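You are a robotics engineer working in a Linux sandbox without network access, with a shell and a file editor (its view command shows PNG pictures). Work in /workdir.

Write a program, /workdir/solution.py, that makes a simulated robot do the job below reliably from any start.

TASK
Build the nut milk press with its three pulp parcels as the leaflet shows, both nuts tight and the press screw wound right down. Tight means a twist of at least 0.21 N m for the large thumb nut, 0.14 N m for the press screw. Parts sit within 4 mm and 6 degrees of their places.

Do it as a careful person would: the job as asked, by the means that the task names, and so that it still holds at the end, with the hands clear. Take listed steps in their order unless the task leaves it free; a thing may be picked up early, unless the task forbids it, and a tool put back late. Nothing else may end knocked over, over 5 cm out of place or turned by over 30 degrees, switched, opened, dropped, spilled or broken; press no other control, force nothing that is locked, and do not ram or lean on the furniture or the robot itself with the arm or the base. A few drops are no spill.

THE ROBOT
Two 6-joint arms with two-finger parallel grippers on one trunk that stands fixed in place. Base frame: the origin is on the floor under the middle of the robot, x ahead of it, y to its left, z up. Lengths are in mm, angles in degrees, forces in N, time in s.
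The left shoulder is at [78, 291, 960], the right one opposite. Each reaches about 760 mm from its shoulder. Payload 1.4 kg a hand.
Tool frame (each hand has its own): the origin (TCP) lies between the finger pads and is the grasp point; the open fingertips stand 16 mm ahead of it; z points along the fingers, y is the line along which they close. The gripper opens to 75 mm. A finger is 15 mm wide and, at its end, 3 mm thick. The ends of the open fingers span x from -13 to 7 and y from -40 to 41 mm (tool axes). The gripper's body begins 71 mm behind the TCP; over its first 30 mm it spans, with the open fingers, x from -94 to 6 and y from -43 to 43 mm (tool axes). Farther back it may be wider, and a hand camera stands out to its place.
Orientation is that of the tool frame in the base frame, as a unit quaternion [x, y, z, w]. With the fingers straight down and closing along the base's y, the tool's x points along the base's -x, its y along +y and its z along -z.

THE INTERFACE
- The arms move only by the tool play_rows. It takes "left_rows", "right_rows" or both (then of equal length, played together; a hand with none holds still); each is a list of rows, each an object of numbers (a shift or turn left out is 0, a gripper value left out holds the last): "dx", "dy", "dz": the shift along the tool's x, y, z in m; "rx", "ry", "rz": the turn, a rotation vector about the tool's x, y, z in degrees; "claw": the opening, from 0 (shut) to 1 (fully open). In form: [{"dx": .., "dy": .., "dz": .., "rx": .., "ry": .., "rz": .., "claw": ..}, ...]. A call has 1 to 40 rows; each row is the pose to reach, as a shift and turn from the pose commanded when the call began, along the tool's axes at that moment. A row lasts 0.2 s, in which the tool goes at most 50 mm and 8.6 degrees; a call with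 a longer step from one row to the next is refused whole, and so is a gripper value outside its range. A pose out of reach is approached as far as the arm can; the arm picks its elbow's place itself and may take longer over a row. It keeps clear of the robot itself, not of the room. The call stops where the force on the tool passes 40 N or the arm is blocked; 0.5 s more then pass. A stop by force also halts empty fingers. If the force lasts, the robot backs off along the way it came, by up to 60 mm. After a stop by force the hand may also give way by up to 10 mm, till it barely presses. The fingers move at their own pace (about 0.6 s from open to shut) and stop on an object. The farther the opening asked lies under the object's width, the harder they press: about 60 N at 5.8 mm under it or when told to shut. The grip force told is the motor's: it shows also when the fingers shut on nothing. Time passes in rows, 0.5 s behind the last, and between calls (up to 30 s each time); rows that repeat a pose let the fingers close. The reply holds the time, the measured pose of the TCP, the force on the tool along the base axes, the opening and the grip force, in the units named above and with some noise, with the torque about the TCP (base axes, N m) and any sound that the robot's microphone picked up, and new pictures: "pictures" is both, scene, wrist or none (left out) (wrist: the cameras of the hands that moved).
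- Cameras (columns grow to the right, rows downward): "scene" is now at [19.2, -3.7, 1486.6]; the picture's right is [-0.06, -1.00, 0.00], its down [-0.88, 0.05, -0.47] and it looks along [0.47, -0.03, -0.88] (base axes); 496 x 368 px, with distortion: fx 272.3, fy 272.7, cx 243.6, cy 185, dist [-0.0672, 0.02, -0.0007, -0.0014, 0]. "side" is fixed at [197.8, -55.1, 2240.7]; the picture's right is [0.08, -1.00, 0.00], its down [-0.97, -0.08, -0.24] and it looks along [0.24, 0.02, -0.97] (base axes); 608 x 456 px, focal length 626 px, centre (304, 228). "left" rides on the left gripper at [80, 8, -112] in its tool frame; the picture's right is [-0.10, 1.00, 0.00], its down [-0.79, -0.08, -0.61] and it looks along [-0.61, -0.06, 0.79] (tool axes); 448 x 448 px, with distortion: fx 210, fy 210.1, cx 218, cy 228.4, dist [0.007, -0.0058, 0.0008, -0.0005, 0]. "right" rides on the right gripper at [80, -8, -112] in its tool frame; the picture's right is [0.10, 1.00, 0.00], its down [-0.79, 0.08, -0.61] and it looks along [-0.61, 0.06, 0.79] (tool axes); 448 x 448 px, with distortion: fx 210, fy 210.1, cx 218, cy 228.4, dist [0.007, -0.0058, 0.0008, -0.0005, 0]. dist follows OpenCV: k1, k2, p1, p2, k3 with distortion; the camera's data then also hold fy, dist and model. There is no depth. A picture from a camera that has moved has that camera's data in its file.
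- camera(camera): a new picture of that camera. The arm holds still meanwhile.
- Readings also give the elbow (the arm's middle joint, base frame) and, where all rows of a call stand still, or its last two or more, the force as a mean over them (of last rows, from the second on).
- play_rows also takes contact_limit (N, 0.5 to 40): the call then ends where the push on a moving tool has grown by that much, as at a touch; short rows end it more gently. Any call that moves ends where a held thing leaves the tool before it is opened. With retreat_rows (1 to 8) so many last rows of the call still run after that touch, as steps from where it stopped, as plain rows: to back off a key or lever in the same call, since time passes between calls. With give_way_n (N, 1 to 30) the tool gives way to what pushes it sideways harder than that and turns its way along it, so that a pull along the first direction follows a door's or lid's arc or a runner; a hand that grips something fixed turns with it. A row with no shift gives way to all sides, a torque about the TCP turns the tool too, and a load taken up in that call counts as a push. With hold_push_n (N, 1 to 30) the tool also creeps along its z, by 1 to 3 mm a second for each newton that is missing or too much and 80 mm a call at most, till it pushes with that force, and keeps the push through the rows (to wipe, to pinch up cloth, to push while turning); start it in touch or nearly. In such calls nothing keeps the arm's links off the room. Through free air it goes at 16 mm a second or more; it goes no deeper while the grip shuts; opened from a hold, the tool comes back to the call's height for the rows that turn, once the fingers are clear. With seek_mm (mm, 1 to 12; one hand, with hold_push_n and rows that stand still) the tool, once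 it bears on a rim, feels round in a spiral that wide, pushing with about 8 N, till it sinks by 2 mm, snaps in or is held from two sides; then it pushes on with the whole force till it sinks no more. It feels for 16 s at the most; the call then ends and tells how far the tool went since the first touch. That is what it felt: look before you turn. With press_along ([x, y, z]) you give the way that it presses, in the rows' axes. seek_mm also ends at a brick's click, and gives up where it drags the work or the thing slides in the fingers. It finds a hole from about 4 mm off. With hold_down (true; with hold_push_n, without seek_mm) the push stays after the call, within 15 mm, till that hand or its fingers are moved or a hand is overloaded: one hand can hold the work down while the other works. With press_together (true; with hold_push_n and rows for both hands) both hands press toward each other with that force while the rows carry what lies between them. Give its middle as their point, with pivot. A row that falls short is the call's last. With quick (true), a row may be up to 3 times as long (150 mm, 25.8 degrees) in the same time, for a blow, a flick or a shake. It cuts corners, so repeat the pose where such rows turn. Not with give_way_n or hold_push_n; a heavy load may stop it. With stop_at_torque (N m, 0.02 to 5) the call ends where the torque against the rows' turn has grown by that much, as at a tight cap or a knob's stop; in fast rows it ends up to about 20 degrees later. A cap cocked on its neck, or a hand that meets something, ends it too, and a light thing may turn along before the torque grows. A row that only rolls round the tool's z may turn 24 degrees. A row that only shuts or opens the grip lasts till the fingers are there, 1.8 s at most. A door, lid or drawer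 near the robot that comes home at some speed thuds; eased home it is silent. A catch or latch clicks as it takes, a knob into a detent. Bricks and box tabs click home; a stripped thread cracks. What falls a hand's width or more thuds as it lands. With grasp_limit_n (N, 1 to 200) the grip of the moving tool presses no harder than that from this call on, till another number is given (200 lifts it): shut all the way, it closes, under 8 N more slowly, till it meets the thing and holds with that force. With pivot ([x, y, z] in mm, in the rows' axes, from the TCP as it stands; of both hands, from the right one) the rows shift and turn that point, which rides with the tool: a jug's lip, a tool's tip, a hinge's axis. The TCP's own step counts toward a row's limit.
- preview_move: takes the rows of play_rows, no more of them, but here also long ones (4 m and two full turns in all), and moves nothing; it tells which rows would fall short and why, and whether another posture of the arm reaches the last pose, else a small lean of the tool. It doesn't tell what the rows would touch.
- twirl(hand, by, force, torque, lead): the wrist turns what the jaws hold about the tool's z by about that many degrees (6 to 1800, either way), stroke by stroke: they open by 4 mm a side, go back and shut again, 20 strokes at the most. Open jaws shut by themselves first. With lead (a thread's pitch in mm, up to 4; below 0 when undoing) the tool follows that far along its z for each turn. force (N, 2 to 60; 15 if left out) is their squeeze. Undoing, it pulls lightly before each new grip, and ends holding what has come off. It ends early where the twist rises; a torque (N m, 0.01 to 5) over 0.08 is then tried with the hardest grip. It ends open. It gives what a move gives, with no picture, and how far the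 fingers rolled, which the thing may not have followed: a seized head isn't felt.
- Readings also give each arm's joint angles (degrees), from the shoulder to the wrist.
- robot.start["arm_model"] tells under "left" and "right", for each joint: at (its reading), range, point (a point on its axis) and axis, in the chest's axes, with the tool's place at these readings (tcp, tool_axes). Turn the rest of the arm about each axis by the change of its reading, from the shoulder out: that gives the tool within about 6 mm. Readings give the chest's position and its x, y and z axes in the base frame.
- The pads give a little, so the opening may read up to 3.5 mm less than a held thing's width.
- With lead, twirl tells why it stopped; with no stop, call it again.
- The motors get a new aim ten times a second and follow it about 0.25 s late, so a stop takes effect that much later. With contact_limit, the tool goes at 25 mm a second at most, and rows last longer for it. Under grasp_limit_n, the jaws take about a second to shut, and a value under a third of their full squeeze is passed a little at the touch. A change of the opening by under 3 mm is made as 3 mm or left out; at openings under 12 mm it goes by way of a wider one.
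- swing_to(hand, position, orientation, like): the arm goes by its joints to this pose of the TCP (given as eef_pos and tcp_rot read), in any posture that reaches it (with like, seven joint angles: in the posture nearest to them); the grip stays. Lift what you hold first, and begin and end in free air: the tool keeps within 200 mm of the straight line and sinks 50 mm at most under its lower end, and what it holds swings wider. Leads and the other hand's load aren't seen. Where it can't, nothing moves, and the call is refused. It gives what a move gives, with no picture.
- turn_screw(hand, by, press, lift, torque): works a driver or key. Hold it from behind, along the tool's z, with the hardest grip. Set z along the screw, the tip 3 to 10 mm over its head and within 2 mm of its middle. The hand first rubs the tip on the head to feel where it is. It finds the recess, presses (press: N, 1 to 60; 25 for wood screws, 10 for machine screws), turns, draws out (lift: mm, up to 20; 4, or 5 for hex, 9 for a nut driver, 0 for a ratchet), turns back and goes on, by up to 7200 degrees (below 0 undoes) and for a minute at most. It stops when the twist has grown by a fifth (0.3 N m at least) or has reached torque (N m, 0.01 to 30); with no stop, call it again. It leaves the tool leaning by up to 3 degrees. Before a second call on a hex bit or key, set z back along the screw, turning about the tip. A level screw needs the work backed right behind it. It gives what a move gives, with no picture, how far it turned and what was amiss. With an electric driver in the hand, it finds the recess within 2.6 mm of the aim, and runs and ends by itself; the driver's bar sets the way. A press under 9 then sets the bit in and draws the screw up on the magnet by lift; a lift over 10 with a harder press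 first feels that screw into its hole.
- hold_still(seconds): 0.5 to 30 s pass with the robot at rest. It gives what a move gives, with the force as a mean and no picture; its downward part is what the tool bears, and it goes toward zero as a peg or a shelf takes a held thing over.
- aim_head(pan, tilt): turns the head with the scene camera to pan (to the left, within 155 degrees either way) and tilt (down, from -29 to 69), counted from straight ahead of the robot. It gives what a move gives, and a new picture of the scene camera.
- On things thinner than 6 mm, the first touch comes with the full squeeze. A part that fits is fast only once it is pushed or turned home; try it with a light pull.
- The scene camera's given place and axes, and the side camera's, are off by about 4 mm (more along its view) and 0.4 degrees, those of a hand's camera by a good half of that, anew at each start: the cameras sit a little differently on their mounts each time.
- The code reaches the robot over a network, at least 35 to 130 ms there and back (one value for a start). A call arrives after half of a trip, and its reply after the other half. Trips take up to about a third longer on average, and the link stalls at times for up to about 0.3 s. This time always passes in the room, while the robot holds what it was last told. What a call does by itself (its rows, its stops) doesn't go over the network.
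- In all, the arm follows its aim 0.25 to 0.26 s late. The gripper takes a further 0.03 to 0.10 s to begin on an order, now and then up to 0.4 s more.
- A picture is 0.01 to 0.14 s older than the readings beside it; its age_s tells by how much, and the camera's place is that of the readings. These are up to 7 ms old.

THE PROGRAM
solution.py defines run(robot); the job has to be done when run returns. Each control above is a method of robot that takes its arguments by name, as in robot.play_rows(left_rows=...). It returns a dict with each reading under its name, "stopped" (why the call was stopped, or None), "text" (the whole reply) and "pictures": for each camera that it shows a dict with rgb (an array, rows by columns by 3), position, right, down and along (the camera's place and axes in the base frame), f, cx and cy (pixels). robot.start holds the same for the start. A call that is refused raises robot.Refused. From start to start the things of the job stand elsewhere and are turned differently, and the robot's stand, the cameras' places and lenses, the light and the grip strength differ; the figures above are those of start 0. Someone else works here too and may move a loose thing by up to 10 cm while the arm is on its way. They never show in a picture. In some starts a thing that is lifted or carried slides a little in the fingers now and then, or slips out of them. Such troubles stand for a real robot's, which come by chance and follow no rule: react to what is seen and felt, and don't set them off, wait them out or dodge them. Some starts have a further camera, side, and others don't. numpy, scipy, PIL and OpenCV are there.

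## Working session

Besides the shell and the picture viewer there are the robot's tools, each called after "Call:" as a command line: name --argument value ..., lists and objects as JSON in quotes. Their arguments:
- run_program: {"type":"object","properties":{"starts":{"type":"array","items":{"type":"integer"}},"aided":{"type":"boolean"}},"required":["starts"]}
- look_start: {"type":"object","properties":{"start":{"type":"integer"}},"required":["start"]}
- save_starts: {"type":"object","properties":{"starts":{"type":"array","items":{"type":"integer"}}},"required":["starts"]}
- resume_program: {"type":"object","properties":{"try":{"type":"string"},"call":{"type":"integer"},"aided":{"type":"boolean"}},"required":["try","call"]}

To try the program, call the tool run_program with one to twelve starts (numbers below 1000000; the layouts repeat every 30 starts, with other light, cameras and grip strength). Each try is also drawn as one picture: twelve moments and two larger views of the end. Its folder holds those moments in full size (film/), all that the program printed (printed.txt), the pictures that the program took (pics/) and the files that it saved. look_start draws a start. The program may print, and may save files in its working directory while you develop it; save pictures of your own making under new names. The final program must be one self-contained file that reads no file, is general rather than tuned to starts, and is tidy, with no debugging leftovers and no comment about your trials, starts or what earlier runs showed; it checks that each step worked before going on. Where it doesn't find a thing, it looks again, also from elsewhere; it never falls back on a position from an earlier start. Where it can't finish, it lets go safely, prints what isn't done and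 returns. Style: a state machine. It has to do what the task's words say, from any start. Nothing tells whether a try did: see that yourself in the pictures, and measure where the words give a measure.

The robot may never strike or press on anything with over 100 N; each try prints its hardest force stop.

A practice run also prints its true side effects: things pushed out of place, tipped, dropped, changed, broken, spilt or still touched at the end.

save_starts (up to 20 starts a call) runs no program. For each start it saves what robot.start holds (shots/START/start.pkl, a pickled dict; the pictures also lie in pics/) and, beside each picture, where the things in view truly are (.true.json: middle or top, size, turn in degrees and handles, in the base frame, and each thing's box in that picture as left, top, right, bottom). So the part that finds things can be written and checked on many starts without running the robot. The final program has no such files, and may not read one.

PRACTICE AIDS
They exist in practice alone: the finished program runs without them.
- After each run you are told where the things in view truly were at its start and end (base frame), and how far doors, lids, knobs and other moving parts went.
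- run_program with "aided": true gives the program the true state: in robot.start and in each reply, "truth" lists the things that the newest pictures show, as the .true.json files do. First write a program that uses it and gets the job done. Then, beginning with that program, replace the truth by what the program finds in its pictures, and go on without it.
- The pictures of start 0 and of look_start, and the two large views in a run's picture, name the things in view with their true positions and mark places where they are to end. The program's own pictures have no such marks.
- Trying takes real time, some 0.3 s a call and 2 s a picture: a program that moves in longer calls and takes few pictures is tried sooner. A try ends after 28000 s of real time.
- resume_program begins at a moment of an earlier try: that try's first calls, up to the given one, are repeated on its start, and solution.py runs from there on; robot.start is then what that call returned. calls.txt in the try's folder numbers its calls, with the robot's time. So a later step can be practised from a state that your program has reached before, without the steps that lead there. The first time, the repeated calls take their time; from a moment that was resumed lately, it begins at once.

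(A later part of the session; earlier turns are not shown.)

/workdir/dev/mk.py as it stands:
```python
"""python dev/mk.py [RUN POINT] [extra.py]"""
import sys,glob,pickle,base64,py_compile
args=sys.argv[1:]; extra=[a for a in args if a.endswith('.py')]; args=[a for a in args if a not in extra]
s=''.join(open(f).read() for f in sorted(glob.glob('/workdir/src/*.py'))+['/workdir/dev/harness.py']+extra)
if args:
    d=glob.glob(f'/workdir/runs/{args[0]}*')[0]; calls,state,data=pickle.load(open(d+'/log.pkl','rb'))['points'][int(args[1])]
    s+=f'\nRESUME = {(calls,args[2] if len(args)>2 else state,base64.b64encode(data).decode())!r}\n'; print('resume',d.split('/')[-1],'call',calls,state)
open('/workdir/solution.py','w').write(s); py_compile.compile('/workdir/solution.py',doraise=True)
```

```bash
cd /workdir; for s in 218 219 220 221 222 223 224 225; do echo "== $s"; grep -E "DROP|sought|RESULT|Trouble|shift" runs/026_start$s/trace.txt | cut -c1-190; done
```

```text
== 218
DROP screw left call 44 at [387.5 552.  106. ] way [-2.6 34.5  0. ] None
   sought screw call 50 [386.3 579.4 740. ] 0.33 [435.  591.3 796.2] 178.10
   shift screw left 27.08 tilt -30 0 0 [435.  591.3] 147.78 [357.2 157.7] 155.50
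   sought screw call 78 [358.  157.3 771.9] 0.12 [358.1 151.2 745. ] 66.50
   sought screw call 84 [365. 180. 740.] 0.13 [415.8 206.5 744. ] 63.80
   sought screw call 88 [312.5 722.5 740. ] 0.03 [307.7 722.3 739.9] 11.47
   sought screw call 93 [ 315.  -447.5  740. ] 0.09 [ 355.4 -485.1  740. ] 0.00
Trouble the screw does not lie on the table
   sought screw call 158 [358.  157.3 771.9] 0.12 [356.1 150.6 747. ] 69.17
   sought screw call 164 [365. 180. 740.] 0.15 [358.1 151.4 744.7] 66.58
   sought screw call 168 [312.5 722.5 740. ] 0.07 [321.1 691.1 754.3] 68.11
   sought screw call 173 [ 315.  -447.5  740. ] 0.10 [ 317.2 -417.2  742.3] 62.90
   shift screw left 11.36 tilt -8 0 0 [358.1 151.4] 120.28 [382. 196.] 77.44
Trouble the left arm was stopped: stopped in row 6 (left hand): the held thing left the tool; the commanded pose is now the measured one
   sought screw call 191 [357.7 152.6 740. ] 0.34 [422.1 232.2 796. ] 177.16
   shift screw left 46.19 tilt -22 0 0 [422.1 232.2] 116.18 [357.2 157.7] 160.12
Trouble the left arm was stopped: stopped in row 7 (left hand): the arm was blocked; the commanded pose is now the measured one
   shift screw left 13.93 tilt -22 0 0 [389.3 201.5] 178.54 [350.6 137.3] 178.28
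RESULT screw askew states 11 troubles 4 calls 44 224 [351.4 138.5 800.4] 158.27 None []
DROP nut right call 244 at [ 495.8 -152.5   64.4] way [-11.6  23.3   0. ] None
   sought nut call 252 [ 487.2 -131.1  740. ] 0.49 [ 515.6 -170.   743.8] 26.18
   shift nut right 70.07 tilt 0 0 0 [ 515.6 -170. ] 1.05 [340.  56.] 45.00
   sought nut call 288 [340.7  62.3 740. ] 0.66 [341.   62.8 739.9] 0.00
RESULT nut ok states 5 troubles 1 calls 244 292 [341.   62.8 740. ] 0.00 [([393, -276, 747], 0)] []
DROP parcel right call 312 at [ 398.9 -149.4  148.9] way [-15.5  21.3   0. ] None
   sought parcel call 318 [ 390.3 -132.9  740. ] 0.39 [ 429.4 -233.5  747.9] 19.05
Trouble the nut does not lie on the table
   sought nut call 382 [ 395.4 -272.9  739.7] 0.58 [ 394.7 -274.7  740. ] 0.00
RESULT parcel askew states 7 troubles 2 calls 312 386 [ 429.4 -233.5  748.9] 21.73 [([485, -137, 748], 0), ([427, -233, 756], 159), ([559, -345, 748], 0)] []
DROP sieve right call 406 at [ 485.1 -387.4   52.7] way [ 8.4 12.9  0. ] None
   sought sieve call 412 [ 494.8 -375.8  740. ] 0.46 [ 481.1 -410.   743.2] 0.64
RESULT sieve ok states 3 troubles 1 calls 406 444 [ 482.3 -410.4  740. ] 0.00 [([479, -412, 752], 0)] []
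DROP rack left call 457 at [459.1 304.   40.4] way [  6.5 -10.4   0. ] None
   sought rack call 463 [464.5 296.2 740. ] 0.76 [445.9 318.8 740.2] 0.01
RESULT rack ok states 3 troubles 1 calls 457 495 [446.  318.5 740. ] 0.00 [([749, -372, 745], 0), ([445, 314, 744], 0), ([575, 322, 744], 0)] []
DROP nut right call 513 at [ 393.3 -310.1  132.6] way [-12.7   6.5   0. ] None
   sought nut call 519 [ 386.3 -302.6  740. ] 0.61 [ 402.6 -313.3  740. ] 0.00
RESULT nut ok states 3 troubles 1 calls 513 523 [ 402.6 -313.3  740. ] 0.00 [([402, -315, 747], 0)] []
DROP pan right call 543 at [ 433.8 -220.7   61.3] way [43.2  3.8  0. ] None
   sought pan call 549 [ 470.5 -214.8  740. ] 0.09 [ 393.  -191.3  739.4] 0.38
   sought pan call 555 [ 397.5 -245.   740. ] 0.12 [ 387.4 -239.2  779.4] 25.26
Trouble the pan does not lie on the table
   sought pan call 619 [ 470.5 -214.8  740. ] 0.10 [ 388.3 -236.6  776.3] 16.75
   sought pan call 625 [ 397.5 -245.   740. ] 0.11 [ 386.8 -237.8  775.2] 17.39
   shift pan left 127.74 tilt 30 -40 -47 [ 386.8 -237.8] -82.45 [494. 560.] 30.00
   sought pan call 664 [495.2 559.4 740. ] 0.61 [493.5 555.9 739.8] 0.03
RESULT pan ok states 9 troubles 2 calls 543 668 [493.5 555.9 740. ] 0.00 [([502, 535, 748], 0)] []
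== 219
DROP screw left call 44 at [360.4 289.3  63.6] way [19.4 -8.6  0. ] None
   sought screw call 50 [374.9 282.  740. ] 0.52 [332.3 302.2 737. ] 0.56
RESULT screw ok states 3 troubles 1 calls 44 54 [332.3 302.2 740. ] 0.00 None []
DROP nut right call 66 at [ 430.7 -229.6   45.6] way [-12.6  17.8   0. ] None
   sought nut call 72 [ 421.8 -214.6  740. ] 0.67 [ 448.7 -252.9  740. ] 0.00
RESULT nut ok states 3 troubles 1 calls 66 76 [ 448.7 -252.9  740. ] 0.00 [([312, -25, 747], 0)] []
DROP bar left call 88 at [353.  412.4 154.7] way [33.1 23.6  0. ] None
   sought bar call 94 [374.8 430.8 740. ] 0.69 [320.6 403.4 739.9] 0.00
RESULT bar ok states 3 troubles 1 calls 88 98 [320.6 403.4 740. ] 0.00 [([317, 397, 747], 0)] []
DROP collar right call 110 at [ 365.7 -204.3   40.3] way [-14.2  -5.4   0. ] None
   sought collar call 116 [ 353.8 -208.8  740. ] 0.63 [ 375.5 -199.4  740. ] 0.00
RESULT collar ok states 3 troubles 1 calls 110 120 [ 375.5 -199.4  740. ] 0.00 [([371, -203, 744], 0), ([381, -178, 744], 0)] []
DROP pan right call 134 at [ 431.8 -221.8  165.4] way [-21.    1.7   0. ] None
   sought pan call 140 [ 424.5 -220.7  740. ] 0.10 [ 448.1 -227.1  739.3] 0.81
   sought pan call 146 [ 465. -235.  740.] 0.17 [ 450.4 -227.7  755.1] 0.23
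   shift pan left 61.00 tilt 38 40 47 [ 450.4 -227.7] 99.51 [396. 532.] -90.00
   sought pan call 179 [397.2 531.5 740. ] 0.58 [399.1 531.1 739.8] 0.03
RESULT pan ok states 5 troubles 1 calls 134 183 [399.1 531.1 740. ] 0.00 [([414, 524, 748], 0)] []
DROP nut right call 195 at [ 406.3 -139.7   55.7] way [-16.6  34.5   0. ] None
   sought nut call 201 [ 392.7 -114.7  740. ] 0.65 [ 425.8 -186.9  740. ] 0.00
RESULT nut ok states 3 troubles 1 calls 195 205 [ 425.8 -186.9  740. ] 0.00 [([422, -191, 747], 0)] []
DROP rack left call 220 at [403.6  53.8  85. ] way [ -0.  -41.6   0. ] None
   sought rack call 226 [403.6  19.7 740. ] 0.40 [410.  103.3 758.4] 1.09
   shift rack left 74.60 tilt 0 0 0 [410.  103.3] -111.89 [298. -56.] -90.00
   sought rack call 255 [297.7 -56.5 740. ] 0.68 [297.9 -58.5 740.3] 0.08
RESULT rack ok states 5 troubles 1 calls 220 259 [297.9 -58.5 740. ] 0.00 [([671, -201, 745], 0), ([295, -62, 744], 0), ([513, 465, 744], 0)] []
== 220
DROP screw left call 42 at [369.3 399.5  68.4] way [20.7 21.4  0. ] None
   sought screw call 48 [385.5 416.8 740. ] 0.09 [436.8 434.9 753.8] 56.67
   sought screw call 54 [327.5 807.5 740. ] 0.04 [331.6 772.8 757. ] 63.01
   sought screw call 58 [905.  422.5 740. ] 0.02 [904.1 421.3 735.8] 2.18
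   sought screw call 63 [ 905. -170.  740.] 0.05 [ 946.7 -111.1  743.3] 61.64
Trouble the screw does not lie on the table
   sought screw call 128 [385.5 416.8 740. ] 0.10 [415.1 464.3 750.4] 59.48
   sought screw call 134 [327.5 807.5 740. ] 0.06 [340.2 772.2 748.7] 63.66
   sought screw call 138 [905.  422.5 740. ] 0.03 [904.2 423.4 740.2] 1.09
   sought screw call 143 [ 905. -170.  740.] 0.06 [ 954.3 -109.4  742.5] 68.87
Trouble the screw does not lie on the table
   sought screw call 208 [385.5 416.8 740. ] 0.12 [386.  432.7 805.6] 160.30
   sought screw call 214 [327.5 807.5 740. ] 0.03 [326.3 809.3 737.3] 4.55
   sought screw call 219 [ 905. -170.  740.] 0.06 [ 906.6 -123.2  752.6] 68.29
   sought screw call 224 [905.  422.5 740. ] 0.02 [929.6 426.7 741.4] 65.44
   shift screw left 12.25 tilt -8 0 0 [386.  432.7] -175.95 [379.4 170.2] 10.99
Trouble the jaws missed the screw
   sought screw call 249 [385.5 430.9 805.4] 0.20 [377.3 397.3 798.3] 164.44
   sought screw call 255 [370. 375. 740.] 0.18 [377.9 399.4 800.3] 166.76
   sought screw call 259 [330. 810. 740.] 0.04 [364.9 829.9 767.9] 63.47
   sought screw call 263 [905.  422.5 740. ] 0.02 [950.7 381.4 741.1] 65.89
   shift screw left 38.43 tilt -8 0 0 [377.3 397.3] 148.47 [379.4 170.2] -2.42
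   sought screw call 291 [380.1 170.  770.2] 0.11 [365.4 196.2 766.9] 65.84
   sought screw call 297 [357.5 140.  740. ] 0.11 [390.6 104.3 743.3] 67.64
   sought screw call 301 [322.5 810.  740. ] 0.04 [328.  773.3 764.9] 64.23
   sought screw call 305 [905.  422.5 740. ] 0.02 [950.9 428.2 741.9] 66.70
   shift screw left 33.95 tilt 0 0 0 [365.4 196.2] -41.45 [368. 126.] 63.47
Trouble the left arm was stopped: stopped in row 1 (left hand): the held thing left the tool; the commanded pose is now the measured one
   sought screw call 324 [366.3 196.7 767. ] 0.14 [384.8 177.8 742.3] 61.38
   sought screw call 330 [360. 140. 740.] 0.11 [383.1 139.8 794.3] 176.09
   sought screw call 334 [322.5 807.5 740. ] 0.05 [334.3 769.8 751.6] 64.86
   sought screw call 339 [ 905. -170.  740.] 0.06 [ 956.5 -110.   744.9] 64.46
   shift screw left 10.76 tilt -8 0 0 [384.8 177.8] -57.85 [368. 126.] 60.22
   sought screw call 367 [368.7 128.2 740. ] 0.13 [458.9 149.8 750.6] 62.08
   sought screw call 373 [405. 135. 740.] 0.11 [457.7 147.8 753. ] 63.98
   sought screw call 377 [322.5 810.  740. ] 0.04 [262.4 807.  821.7] 177.00
   sought screw call 381 [905.  422.5 740. ] 0.04 [909.9 423.3 735.7] 16.07
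   shift screw left 36.51 tilt 45 0 0 [458.9 149.8] -130.51 [368. 126.] 149.03
Trouble the jaws missed the screw
RESULT screw askew states 17 troubles 6 calls 42 390 [458.9 149.9 750.6] 62.08 None []
DROP nut right call 403 at [ 373.5 -178.5   54.6] way [-42.1   9.3   0. ] None
   sought nut call 409 [ 341.7 -172.9  740. ] 0.47 [ 419.5 -194.9  756. ] 3.12
   shift nut right 12.63 tilt 0 0 0 [ 419.5 -194.9] -0.10 [284. -56.] 45.00
   sought nut call 436 [283.9 -57.8 740. ] 0.44 [283.8 -57.4 740. ] 0.00
   sought screw call 443 [460.2 149.9 752.6] 0.08 [418.2 131.  808.1] 163.43
   sought screw call 449 [407.5 115.  740. ] 0.15 [456.4 102.3 746.1] 60.84
   sought screw call 453 [330.  807.5 740. ] 0.04 [324.3 831.1 775.9] 65.22
   sought screw call 457 [905.  422.5 740. ] 0.02 [913.7 421.9 736.7] 1.73
   shift screw left 42.78 tilt 50 0 0 [456.4 102.3] -158.19 [368. 126.] 148.48
Trouble the left arm was stopped: stopped in row 4 (left hand): the held thing left the tool; the commanded pose is now the measured one
   sought screw call 480 [461. 100. 740.] 0.16 [398.9 123.2 801.4] 162.69
   sought screw call 486 [397.5 115.  740. ] 0.13 [408.5 131.2 806.5] 166.13
   sought screw call 490 [327.5 810.  740. ] 0.04 [261.6 832.1 766.4] 58.05
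   sought screw call 494 [905.  422.5 740. ] 0.03 [929.8 434.2 739.9] 61.88
   shift screw left 42.58 tilt 45 0 0 [398.9 123.2] 130.80 [390.6 239.4] -159.01
   sought screw call 524 [389.7 239.7 799.6] 0.18 [392.5 254.7 795.6] 173.69
   sought screw call 530 [375. 240. 740.] 0.28 [394.5 254.2 792.7] 178.81
   shift screw left 58.74 tilt 38 0 0 [394.5 254.2] 143.86 [350.6  92.8] 161.01
   sought screw call 562 [352.5  91.1 770.9] 0.17 [344.4  83.3 741.3] 60.28
   sought screw call 568 [360. 105. 740.] 0.14 [340.9  85.8 740.1] 62.00
   sought screw call 572 [325. 810. 740.] 0.05 [331.  769.4 753. ] 63.88
   sought screw call 577 [ 905. -170.  740.] 0.07 [ 986.5 -103.3  739. ] 61.19
   shift screw left 34.39 tilt 8 0 0 [344.4  83.3] 85.46 [368. 126.] 85.12
   sought screw call 606 [368.7 125.4 740. ] 0.11 [417.4 136.  799.9] 172.98
   sought screw call 612 [392.5 130.  740. ] 0.12 [421.2 128.  795.3] 168.39
   sought screw call 616 [330. 810. 740.] 0.04 [260.  830.7 765.8] 56.55
   sought screw call 621 [ 905. -170.  740.] 0.06 [ 961.7 -108.1  745.4] 67.14
RESULT nut ok states 15 troubles 2 calls 403 625 [284.  -56.5 740. ] 0.00 [([337, -102, 747], 0)] []
DROP board left call 645 at [468.8 304.9  58.5] way [-23.3 -10.    0. ] None
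   sought board call 651 [455.1 298.9 740. ] 0.39 [492.9 315.9 752.5] 2.57
   shift board left 60.85 tilt 8 0 0 [492.9 315.9] 45.97 [340. 700.] 60.00
   sought board call 679 [340.3 701.3 740. ] 0.45 [341.6 702.1 740.1] 0.06
RESULT board ok states 5 troubles 1 calls 645 683 [341.6 702.1 740. ] 0.00 [([343, 703, 748], 0)] []
DROP cup left call 699 at [346.  217.8  43.4] way [-19.9 -16.7   0. ] None
   sought cup call 705 [331.2 205.3 740. ] 0.49 [361.2 248.2 740.1] 0.01
RESULT cup ok states 3 troubles 1 calls 699 709 [361.2 248.2 740. ] 0.00 [([363, 251, 758], 0)] []
DROP pan right call 729 at [ 471.  -268.6  174.1] way [ 12.5 -23.6   0. ] None
   sought pan call 735 [ 484.2 -291.3  740. ] 0.11 [ 459.5 -259.   756.5] 8.58
   sought pan call 741 [ 467.5 -260.   740. ] 0.22 [ 455.  -252.5  751.3] 7.04
   shift pan left 121.27 tilt 45 -40 47 [ 455.  -252.5] -32.68 [466. 644.] 15.00
   sought pan call 775 [467.9 646.8 740. ] 0.55 [465.7 646.  739.7] 0.02
RESULT pan ok states 5 troubles 1 calls 729 779 [465.7 646.  740. ] 0.00 [([471, 630, 748], 0)] []
DROP nut right call 799 at [349.5  18.8  48.4] way [-31.5  26.1   0. ] None
   sought nut call 806 [321.5  32.9 740. ] 0.50 [387.1 -14.9 754.9] 2.68
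   shift nut left 11.06 tilt 0 0 0 [387.1 -14.9] 0.02 [312. 308.] 0.00
Trouble the left arm was stopped: stopped in row 5 (left hand): the held thing left the tool; the commanded pose is now the measured one
   sought nut call 826 [345.5  29.5 740. ] 0.22 [389.4   4.9 747.4] 50.62
   sought nut call 832 [387.5  15.  740. ] 0.21 [390.2   5.5 745.9] 48.33
RESULT nut askew states 5 troubles 2 calls 799 836 [389.4   4.9 747.4] 50.62 [([388, 18, 750], 29)] []
Trouble in drop the fingers do not get down beside the parcel
   sought parcel call 856 [ 437.9 -203.4  740.5] 0.53 [ 441.8 -211.7  740. ] 0.02
RESULT parcel ok states 3 troubles 1 calls 848 860 [ 441.8 -211.7  740. ] 0.00 [([384, -24, 748], 0), ([426, -124, 748], 0), ([444, -207, 748], 0)] []
== 221
Trouble in drop the screw has been moved
   sought screw call 38 [378.5 116.3 740. ] 0.10 [396.9 176.8 799. ] 174.12
   sought screw call 44 [380. 170. 740.] 0.11 [426.2 160.2 751.5] 66.55
   sought screw call 48 [260.  717.5 740. ] 0.04 [215.2 713.4 764.3] 61.52
   sought screw call 53 [ 917.5 -247.5  740. ] 0.06 [ 960.8 -190.2  742.5] 64.87
RESULT screw ok states 3 troubles 1 calls 32 57 [375.8 178.9 740. ] 0.00 None []
DROP nut right call 69 at [ 465.5 -336.9   79.7] way [32.7  3.8  0. ] None
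   sought nut call 75 [ 490.8 -334.8  740. ] 0.47 [ 437.9 -352.3  740. ] 0.00
RESULT nut ok states 3 troubles 1 calls 69 79 [ 437.9 -352.3  740. ] 0.00 [([433, -349, 747], 0)] []
DROP rack left call 91 at [369.3 214.  163.2] way [  6.6 -41.1   0. ] None
   sought rack call 97 [373.4 184.9 740. ] 0.42 [361.7 256.  747.9] 4.44
   shift rack left 67.50 tilt 0 0 0 [361.7 256. ] 71.60 [396. 504.] 0.00
   sought rack call 128 [398.1 505.8 740. ] 0.70 [398.9 505.  740.1] 0.03
RESULT rack ok states 5 troubles 1 calls 91 132 [398.9 505.  740. ] 0.00 [([634, -324, 745], 0), ([394, 504, 744], 0), ([519, 315, 744], 0)] []
DROP block left call 145 at [454.6 252.1  47.6] way [  0.9 -23.3   0. ] None
   sought block call 151 [458.8 232.2 740. ] 0.36 [445.1 293.8 739.9] 0.00
RESULT block ok states 3 troubles 1 calls 145 155 [445.1 293.8 740. ] 0.00 [([440, 294, 748], 0)] []
DROP parcel right call 167 at [ 367.7 -415.9   65.3] way [-10.8   4.4   0. ] None
   sought parcel call 173 [ 359.7 -412.4  740. ] 0.54 [ 377.9 -422.5  740.1] 0.01
RESULT parcel ok states 3 troubles 1 calls 167 177 [ 377.9 -422.5  740. ] 0.00 [([373, -418, 748], 0), ([452, -196, 748], 0), ([452, -288, 748], 0)] []
DROP nut right call 190 at [ 388.5 -145.8   68.3] way [ -8.7 -11.5   0. ] None
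   sought nut call 196 [ 381.9 -156.1  740. ] 0.42 [ 402.  -127.2  740. ] 0.00
RESULT nut ok states 3 troubles 1 calls 190 200 [ 402.  -127.2  740. ] 0.00 [([433, -349, 747], 0)] []
== 222
DROP screw left call 43 at [372.7 381.6  69.5] way [-12.8  -5.3   0. ] None
   sought screw call 49 [364.3 379.1 740. ] 0.27 [394.6 390.3 737.4] 1.05
Trouble the screw does not lie on the table
   sought screw call 114 [394.6 390.3 740. ] 0.31 [395.3 389.7 736.7] 0.93
Trouble the screw does not lie on the table
   sought screw call 179 [395.3 389.7 740. ] 0.37 [393.8 387.9 737.3] 1.89
RESULT screw lost states 11 troubles 3 calls 43 237 [393.8 387.9 740. ] 0.00 None ['screw']
== 223
DROP screw left call 42 at [366.8 376.8 157.3] way [ 24.7 -33.7   0. ] None
   sought screw call 48 [383.6 352.4 740. ] 0.09 [415.2 384.6 750. ] 61.64
   sought screw call 54 [320.  317.5 740. ] 0.16 [326.8 330.8 796.1] 169.43
   sought screw call 58 [310.  812.5 740. ] 0.03 [297.7 810.3 768.6] 64.31
   sought screw call 62 [905. 500. 740.] 0.02 [937.1 510.5 739.6] 64.14
   shift screw left 45.41 tilt -15 0 0 [326.8 330.8] 152.45 [337.2 223.5] 164.17
   sought screw call 91 [338.8 222.8 769.4] 0.10 [344.6 242.5 798.2] 165.26
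   sought screw call 97 [332.5 240.  740. ] 0.11 [349.1 234.1 797.2] 168.97
   sought screw call 101 [305.  812.5 740. ] 0.03 [301.2 771.4 760.8] 64.44
   sought screw call 105 [905. 500. 740.] 0.02 [931.9 528.4 742.3] 65.32
RESULT screw ok states 5 troubles 1 calls 42 109 [328.2 232.2 740. ] 0.00 None []
DROP nut right call 122 at [ 456.1 -296.6   79.6] way [-18.8 -24.3   0. ] None
   sought nut call 128 [ 442.4 -315.5  740. ] 0.49 [ 480.9 -266.1  755.2] 3.75
   shift nut right 68.60 tilt 0 0 0 [ 480.9 -266.1] 0.00 [284. -70.] 45.00
   sought nut call 159 [283.6 -69.3 740. ] 0.50 [283.4 -68.8 739.9] 0.00
RESULT nut ok states 5 troubles 1 calls 122 163 [283.4 -68.8 740. ] 0.00 [([342, -8, 747], 0)] []
DROP nut right call 176 at [ 410.8 -237.7   52.3] way [13.9 24.   0. ] None
   sought nut call 182 [ 421.1 -219.8  740. ] 0.53 [ 391.2 -266.8  739.9] 0.00
RESULT nut ok states 3 troubles 1 calls 176 186 [ 391.2 -266.8  740. ] 0.00 [([392, -262, 747], 0)] []
Trouble in drop the left arm was stopped: stopped in row 8 (left hand): the held thing left the tool; the commanded pose is now the measured one
   sought rack call 206 [418.4 194.9 740. ] 0.45 [450.2 258.9 756.7] 4.84
   shift rack left 68.75 tilt 0 0 0 [450.2 258.9] 56.59 [438. 406.] 90.00
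   sought rack call 233 [438.9 405.9 740. ] 0.74 [438.7 406.  740.2] 0.02
RESULT rack ok states 5 troubles 1 calls 197 237 [438.7 406.  740. ] 0.00 [([682, -253, 745], 0), ([441, 407, 744], 0), ([530, 434, 744], 0)] []
DROP sieve right call 257 at [ 360.2 -250.1   61.4] way [24.5 24.5  0. ] None
   sought sieve call 263 [ 377.2 -236.   740. ] 0.53 [ 340.5 -276.2  740.1] 0.01
RESULT sieve ok states 3 troubles 1 calls 257 267 [ 340.5 -276.2  740. ] 0.00 [([342, -271, 752], 0)] []
DROP parcel right call 287 at [334.6 -17.6  65.4] way [-24.4  30.9   0. ] None
   sought parcel call 294 [318.2   6.  740. ] 0.46 [367.2 -64.1 749.1] 9.93
   shift parcel right 28.11 tilt 0 0 0 [367.2 -64.1] 9.99 [326.  14.] 0.00
   sought parcel call 331 [324.8  11.5 740. ] 0.51 [325.8  11.5 740.1] 0.02
RESULT parcel ok states 5 troubles 1 calls 287 335 [325.8  11.5 740. ] 0.00 [([329, 14, 748], 0), ([442, -143, 748], 0), ([470, -276, 748], 0)] []
== 224
DROP screw left call 42 at [510.7 433.7  45.2] way [ 6.4 -7.9  0. ] None
   sought screw call 48 [517.4 427.  740. ] 0.26 [508.  451.9 744.7] 0.81
   shift screw left 65.91 tilt 0 0 0 [508.  451.9] 18.18 [354. 588.] 30.00
   sought screw call 76 [353.1 587.1 740. ] 0.42 [354.1 588.1 737.4] 0.68
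RESULT screw ok states 5 troubles 1 calls 42 80 [354.1 588.1 740. ] 0.00 None []
DROP nut right call 93 at [346.6 -79.9 126.7] way [-23.5 -18.    0. ] None
   sought nut call 99 [329.4 -93.8 740. ] 0.45 [367.1 -65.1 739.9] 0.00
RESULT nut ok states 3 troubles 1 calls 93 103 [367.1 -65.1 740. ] 0.00 [([299, -31, 747], 0)] []
DROP bar left call 117 at [367.3 575.4 123.8] way [-7.9 22.   0. ] None
   sought bar call 123 [363.5 593.5 740. ] 0.55 [373.6 447.7 746.1] 2.48
   shift bar left 62.89 tilt 0 0 0 [373.6 447.7] 126.54 [340. 406.] 90.00
   sought bar call 150 [338.2 406.1 740. ] 0.75 [339.  406.  740.1] 0.00
RESULT bar ok states 5 troubles 1 calls 117 154 [339. 406. 740.] 0.00 [([330, 401, 747], 0)] []
DROP block left call 166 at [367.  376.  146.8] way [-7.1 30.   0. ] None
   sought block call 172 [359.9 399.3 740. ] 0.37 [377.9 339.7 740. ] 0.00
RESULT block ok states 3 troubles 1 calls 166 176 [377.9 339.7 740. ] 0.00 [([369, 335, 748], 0)] []
DROP rack left call 189 at [334.  142.3 144.4] way [-9.7  5.1  0. ] None
   sought rack call 195 [327.3 145.  740. ] 0.49 [337.  139.5 771.2] 5.26
   shift rack left 77.45 tilt 0 0 0 [337.  139.5] 37.43 [438. 504.] 90.00
   sought rack call 222 [438.4 504.8 740. ] 0.73 [438.3 504.9 740.2] 0.05
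RESULT rack ok states 5 troubles 1 calls 189 226 [438.3 504.9 740. ] 0.00 [([696, -265, 745], 0), ([429, 501, 744], 0), ([514, 409, 744], 0)] []
DROP collar left call 240 at [427.5 461.1  54. ] way [-15.7 -22.9   0. ] None
   sought collar call 246 [414.8 443.4 740. ] 0.44 [443.3 494.7 747.3] 1.74
   shift collar left 24.09 tilt 0 0 0 [443.3 494.7] -0.03 [438. 308.] 0.00
   sought collar call 274 [439.2 308.2 740. ] 0.63 [439.4 308.2 740. ] 0.00
RESULT collar ok states 5 troubles 1 calls 240 278 [439.4 308.2 740. ] 0.00 [([425, 38, 744], 0), ([431, 305, 744], 0)] []
DROP nut left call 294 at [418.2 444.5  46.8] way [-21.1  -8.8   0. ] None
   sought nut call 300 [401.6 436.2 740. ] 0.52 [449.1 460.9 747. ] 2.39
   shift nut left 65.52 tilt 0 0 0 [449.1 460.9] -0.01 [410. 252.] -15.00
   sought nut call 328 [407.4 252.7 740. ] 0.47 [407.6 253.  739.9] 0.00
RESULT nut ok states 5 troubles 1 calls 294 332 [407.6 253.  740. ] 0.00 [([400, 249, 747], 0)] []
Trouble in drop the left arm was stopped: stopped in row 5 (left hand): the held thing left the tool; the commanded pose is now the measured one
   sought board call 354 [575.3 385.3 740. ] 0.49 [611.5 397.9 744.4] 3.04
   shift board left 123.30 tilt 38 20 0 [611.5 397.9] -110.97 [368. 700.] 45.00
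   sought board call 385 [366.9 700.7 740. ] 0.53 [368.7 701.6 739.9] 0.03
RESULT board ok states 5 troubles 1 calls 345 389 [368.7 701.6 740. ] 0.00 [([358, 697, 748], 0)] []
== 225
DROP screw left call 42 at [424.1 126.3  47.2] way [ -6.4 -31.9   0. ] None
   sought screw call 48 [416.8 102.  740. ] 0.32 [392.5  51.8 796.8] 177.55
   shift screw left 46.25 tilt -22 0 0 [392.5  51.8] 55.02 [403.4 183.2] 172.11
   sought screw call 77 [402.4 183.6 769.1] 0.13 [418.4 197.9 796.5] 168.31
   sought screw call 83 [407.5 192.5 740. ] 0.14 [402.  168.  744.4] 65.71
   sought screw call 87 [355. 760. 740.] 0.05 [400.7 760.2 765. ] 63.31
   sought screw call 92 [ 360. -400.  740.] 0.11 [ 377.6 -424.7  740. ] 0.00
Trouble the screw does not lie on the table
   sought screw call 157 [402.4 183.6 769.1] 0.12 [416.8 190.5 797.8] 167.58
   sought screw call 163 [407.5 192.5 740. ] 0.13 [398.9 166.3 745.4] 69.36
   sought screw call 167 [357.5 760.  740. ] 0.06 [366.  724.7 755.2] 65.54
   sought screw call 172 [ 360. -400.  740.] 0.09 [ 377.9 -430.1  797.9] 172.76
   shift screw left 11.70 tilt -8 0 0 [398.9 166.3] 122.46 [424. 224.] 88.47
   sought screw call 201 [423.6 224.8 740. ] 0.55 [425.6 228.6 737.4] 0.71
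RESULT screw ok states 11 troubles 2 calls 42 205 [425.6 228.6 740. ] 0.00 None []
DROP nut right call 217 at [ 439.1 -121.   113.5] way [17.6 19.4  0. ] None
   sought nut call 223 [ 452.3 -108.2  740. ] 0.58 [ 421.6 -144.6  740. ] 0.00
RESULT nut ok states 3 troubles 1 calls 217 227 [ 421.6 -144.6  740. ] 0.00 [([409, -196, 747], 0)] []
DROP block left call 239 at [442.8 418.  106.3] way [ -6.6 -32.7   0. ] None
   sought block call 245 [437.1 393.  740. ] 0.25 [390.8 453.3 739.3] 4.96
   sought block call 251 [387.5 442.5 740. ] 0.42 [392.1 452.5 740. ] 0.00
RESULT block ok states 3 troubles 1 calls 239 255 [392.1 452.5 740. ] 0.00 [([393, 448, 748], 0)] []
DROP parcel right call 269 at [ 416.9 -171.3  149.4] way [  0.5 -10.2   0. ] None
   sought parcel call 275 [ 418.4 -177.2  740. ] 0.40 [ 406.4 -157.1  757.2] 17.48
   shift parcel left 71.63 tilt 0 0 0 [ 406.4 -157.1] 8.26 [396.  42.] -90.00
   sought parcel call 306 [396.6  43.1 740. ] 0.57 [396.8  42.8 740.1] 0.02
RESULT parcel ok states 5 troubles 1 calls 269 310 [396.8  42.8 740. ] 0.00 [([476, -65, 748], 0), ([396, 41, 748], 0), ([575, -272, 748], 0)] []
DROP nut right call 322 at [ 426.8 -340.8   67.5] way [34.4 -9.   0. ] None
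   sought nut call 328 [ 452.9 -347.2  740. ] 0.32 [ 359.5 -306.6  740. ] 0.00
RESULT nut ok states 3 troubles 1 calls 322 332 [ 359.5 -306.6  740. ] 0.00 [([357, -306, 747], 180)] []
```

```bash
cd /workdir; cat dev/x_drop2.py; wc -l src/*.py
```

```text
def drop_one(job, rng, thing):
    w = job.world
    obstacles = Obstacles(w, [thing])
    found = [(c, arm, g, T) for arm in job.arms for g, (c, T) in options(arm, obstacles, [g for g in GRASPS[thing.kind] if g.hold.final], turns(thing.kind, thing.T), HOVER, most=3).items()]
    if not found: return None
    _, arm, grasp, start = min(found, key=lambda f: f[0])
    job.pick(arm, thing, grasp, start)
    obstacles = Obstacles(w)
    for _ in range(400):
        over = rng.random() < 0.35
        others = [t for t in w.known if t is not thing]
        xy = others[rng.integers(len(others))].T[:2, 3] + rng.normal(0, 25, 2) if over else arm.root[:2] + rot('z', rng.uniform(-50, 45) * arm.side)[:2, 0] * rng.uniform(280, 480)
        if xy[0] < w.near_edge + 80 or not w.table[Chart.cell(xy)]: continue
        h = rng.uniform(40, 70) if rng.random() < 0.55 else rng.uniform(70, 200)
        P = flat(*xy, TABLE + h, yaw_of(thing.place) + bearing(xy - arm.root[:2]) - bearing(thing.place[:3, 3] - arm.root))
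        d = rot('z', rng.uniform(0, 360))[:, 0] * rng.uniform(10, 45)
        A, B = (shifted(P @ inv(thing.T), s * d) for s in (-1.5, 0.7))
        qs = [arm.solve(T, 2) for T in (A, B)]
        if all(q is not None and obstacles.allow(arm, q, 75, ROOMY, thing) for q in qs): break
    else: raise Trouble('no drop place')
    job.travel(arm, A)
    goals = [qs[0] + (qs[1] - qs[0]) * s for s in (0.3, 0.65, 1, 1)]
    aims = arm.lead(goals)[0]
    rows = arm.rows(aims)
    for row in rows[1:]: row['claw'] = 1.0
    arm.read(job.robot.play_rows(**{arm.name + '_rows': rows})); arm.aim = aims[-1]
    if arm.reply['stopped']: arm.aim, arm.adrift = arm.q.copy(), True
    trace('DROP', thing.kind, arm.name, 'call', job.robot.calls, 'at', P[:3, 3] - (0, 0, TABLE), 'way', d, arm.reply['stopped'])
    job.write_off(arm)
    return arm, xy
def truth_of(thing):
    for entry in ROBOT.log[::-1][:3]:
        t=[(np.int32(t['centre']).tolist(), t['tilt']) for t in entry[2].get('truth', []) if thing.kind.split()[-1] in t['name']]
        if t: return t
def main(job, state):
    state = job.wake(); job.survey(); job.search()
    w = job.world; rng = np.random.default_rng(int(abs(w.base.T[0, 3] * 1000)))
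    big = ['parcel', 'short rack', 'rack', 'board', 'bar', 'pan']; rng.shuffle(big)
    small = ['nut', 'cup', 'sieve', 'collar', 'block', 'nut']; rng.shuffle(small)
    for kind in ['screw', 'nut', big[0], small[0], big[1], small[1], 'nut', big[2]]:
        for thing in w.of_kind(kind):
            if thing.lost or thing.askew or getattr(thing, 'dropped', 0): continue
            try:
                res = drop_one(job, rng, thing)
            except (Trouble, job.robot.Refused) as e:
                trace('Trouble in drop', e); res = True
            if not res: continue
            thing.dropped = 1
            job.troubles, job.errand, state, c0 = 1, None, job.recover, job.robot.calls
            for n in range(20):
                trace(state)
                try: state = state()
                except (Trouble, job.robot.Refused) as e:
                    trace('Trouble', e); job.troubles += 1; state = job.recover
                if state in (job.fetch, job.place_base) or job.troubles > 5: break
            trace('RESULT', kind, 'lost' if thing.lost else 'askew' if thing.askew else 'ok', 'states', n, 'troubles', job.troubles, 'calls', c0, job.robot.calls, thing.T[:3, 3], tilt_of(thing.T), truth_of(thing), [t.kind for t in w.things if t.lost])
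            if any(arm.held for arm in job.arms) or any(t.lost for t in w.things): return
            break
   107 src/a_geometry.py
    69 src/b_kinematics.py
   221 src/c_shapes.py
   150 src/d_view.py
   163 src/d_wfind.py
   226 src/e_world.py
   271 src/f_arm.py
   240 src/g_plan.py
   392 src/h_skills.py
   252 src/i_haul.py
    85 src/i_litter.py
   449 src/j_job.py
  2625 total
```

```bash
cd /workdir; export OMP_NUM_THREADS=1 OPENBLAS_NUM_THREADS=1; python dev/mk.py; python dev/lint.py | grep -v "undefined trace"; cat dev/sims.sh; timeout 560 bash dev/sims.sh "45 2" "48 55" 2>&1 | tail -30 | cut -c1-200
```

```text
unknown step tolist 1056
unused: ['Job', 'wake']
cd /workdir; export OMP_NUM_THREADS=1 OPENBLAS_NUM_THREADS=1
(python dev/sim.py $1 > w/sim1.txt 2>&1 & python dev/sim.py $2 > w/sim2.txt 2>&1; wait); grep -h -E "RESULT|TROUBLE|Error" w/sim[12].txt
RESULT 45 done 17 actions 40 time 37
RESULT 2 done 17 actions 28 time 19
RESULT 48 done 17 actions 31 time 22
RESULT 55 done 17 actions 34 time 34
```

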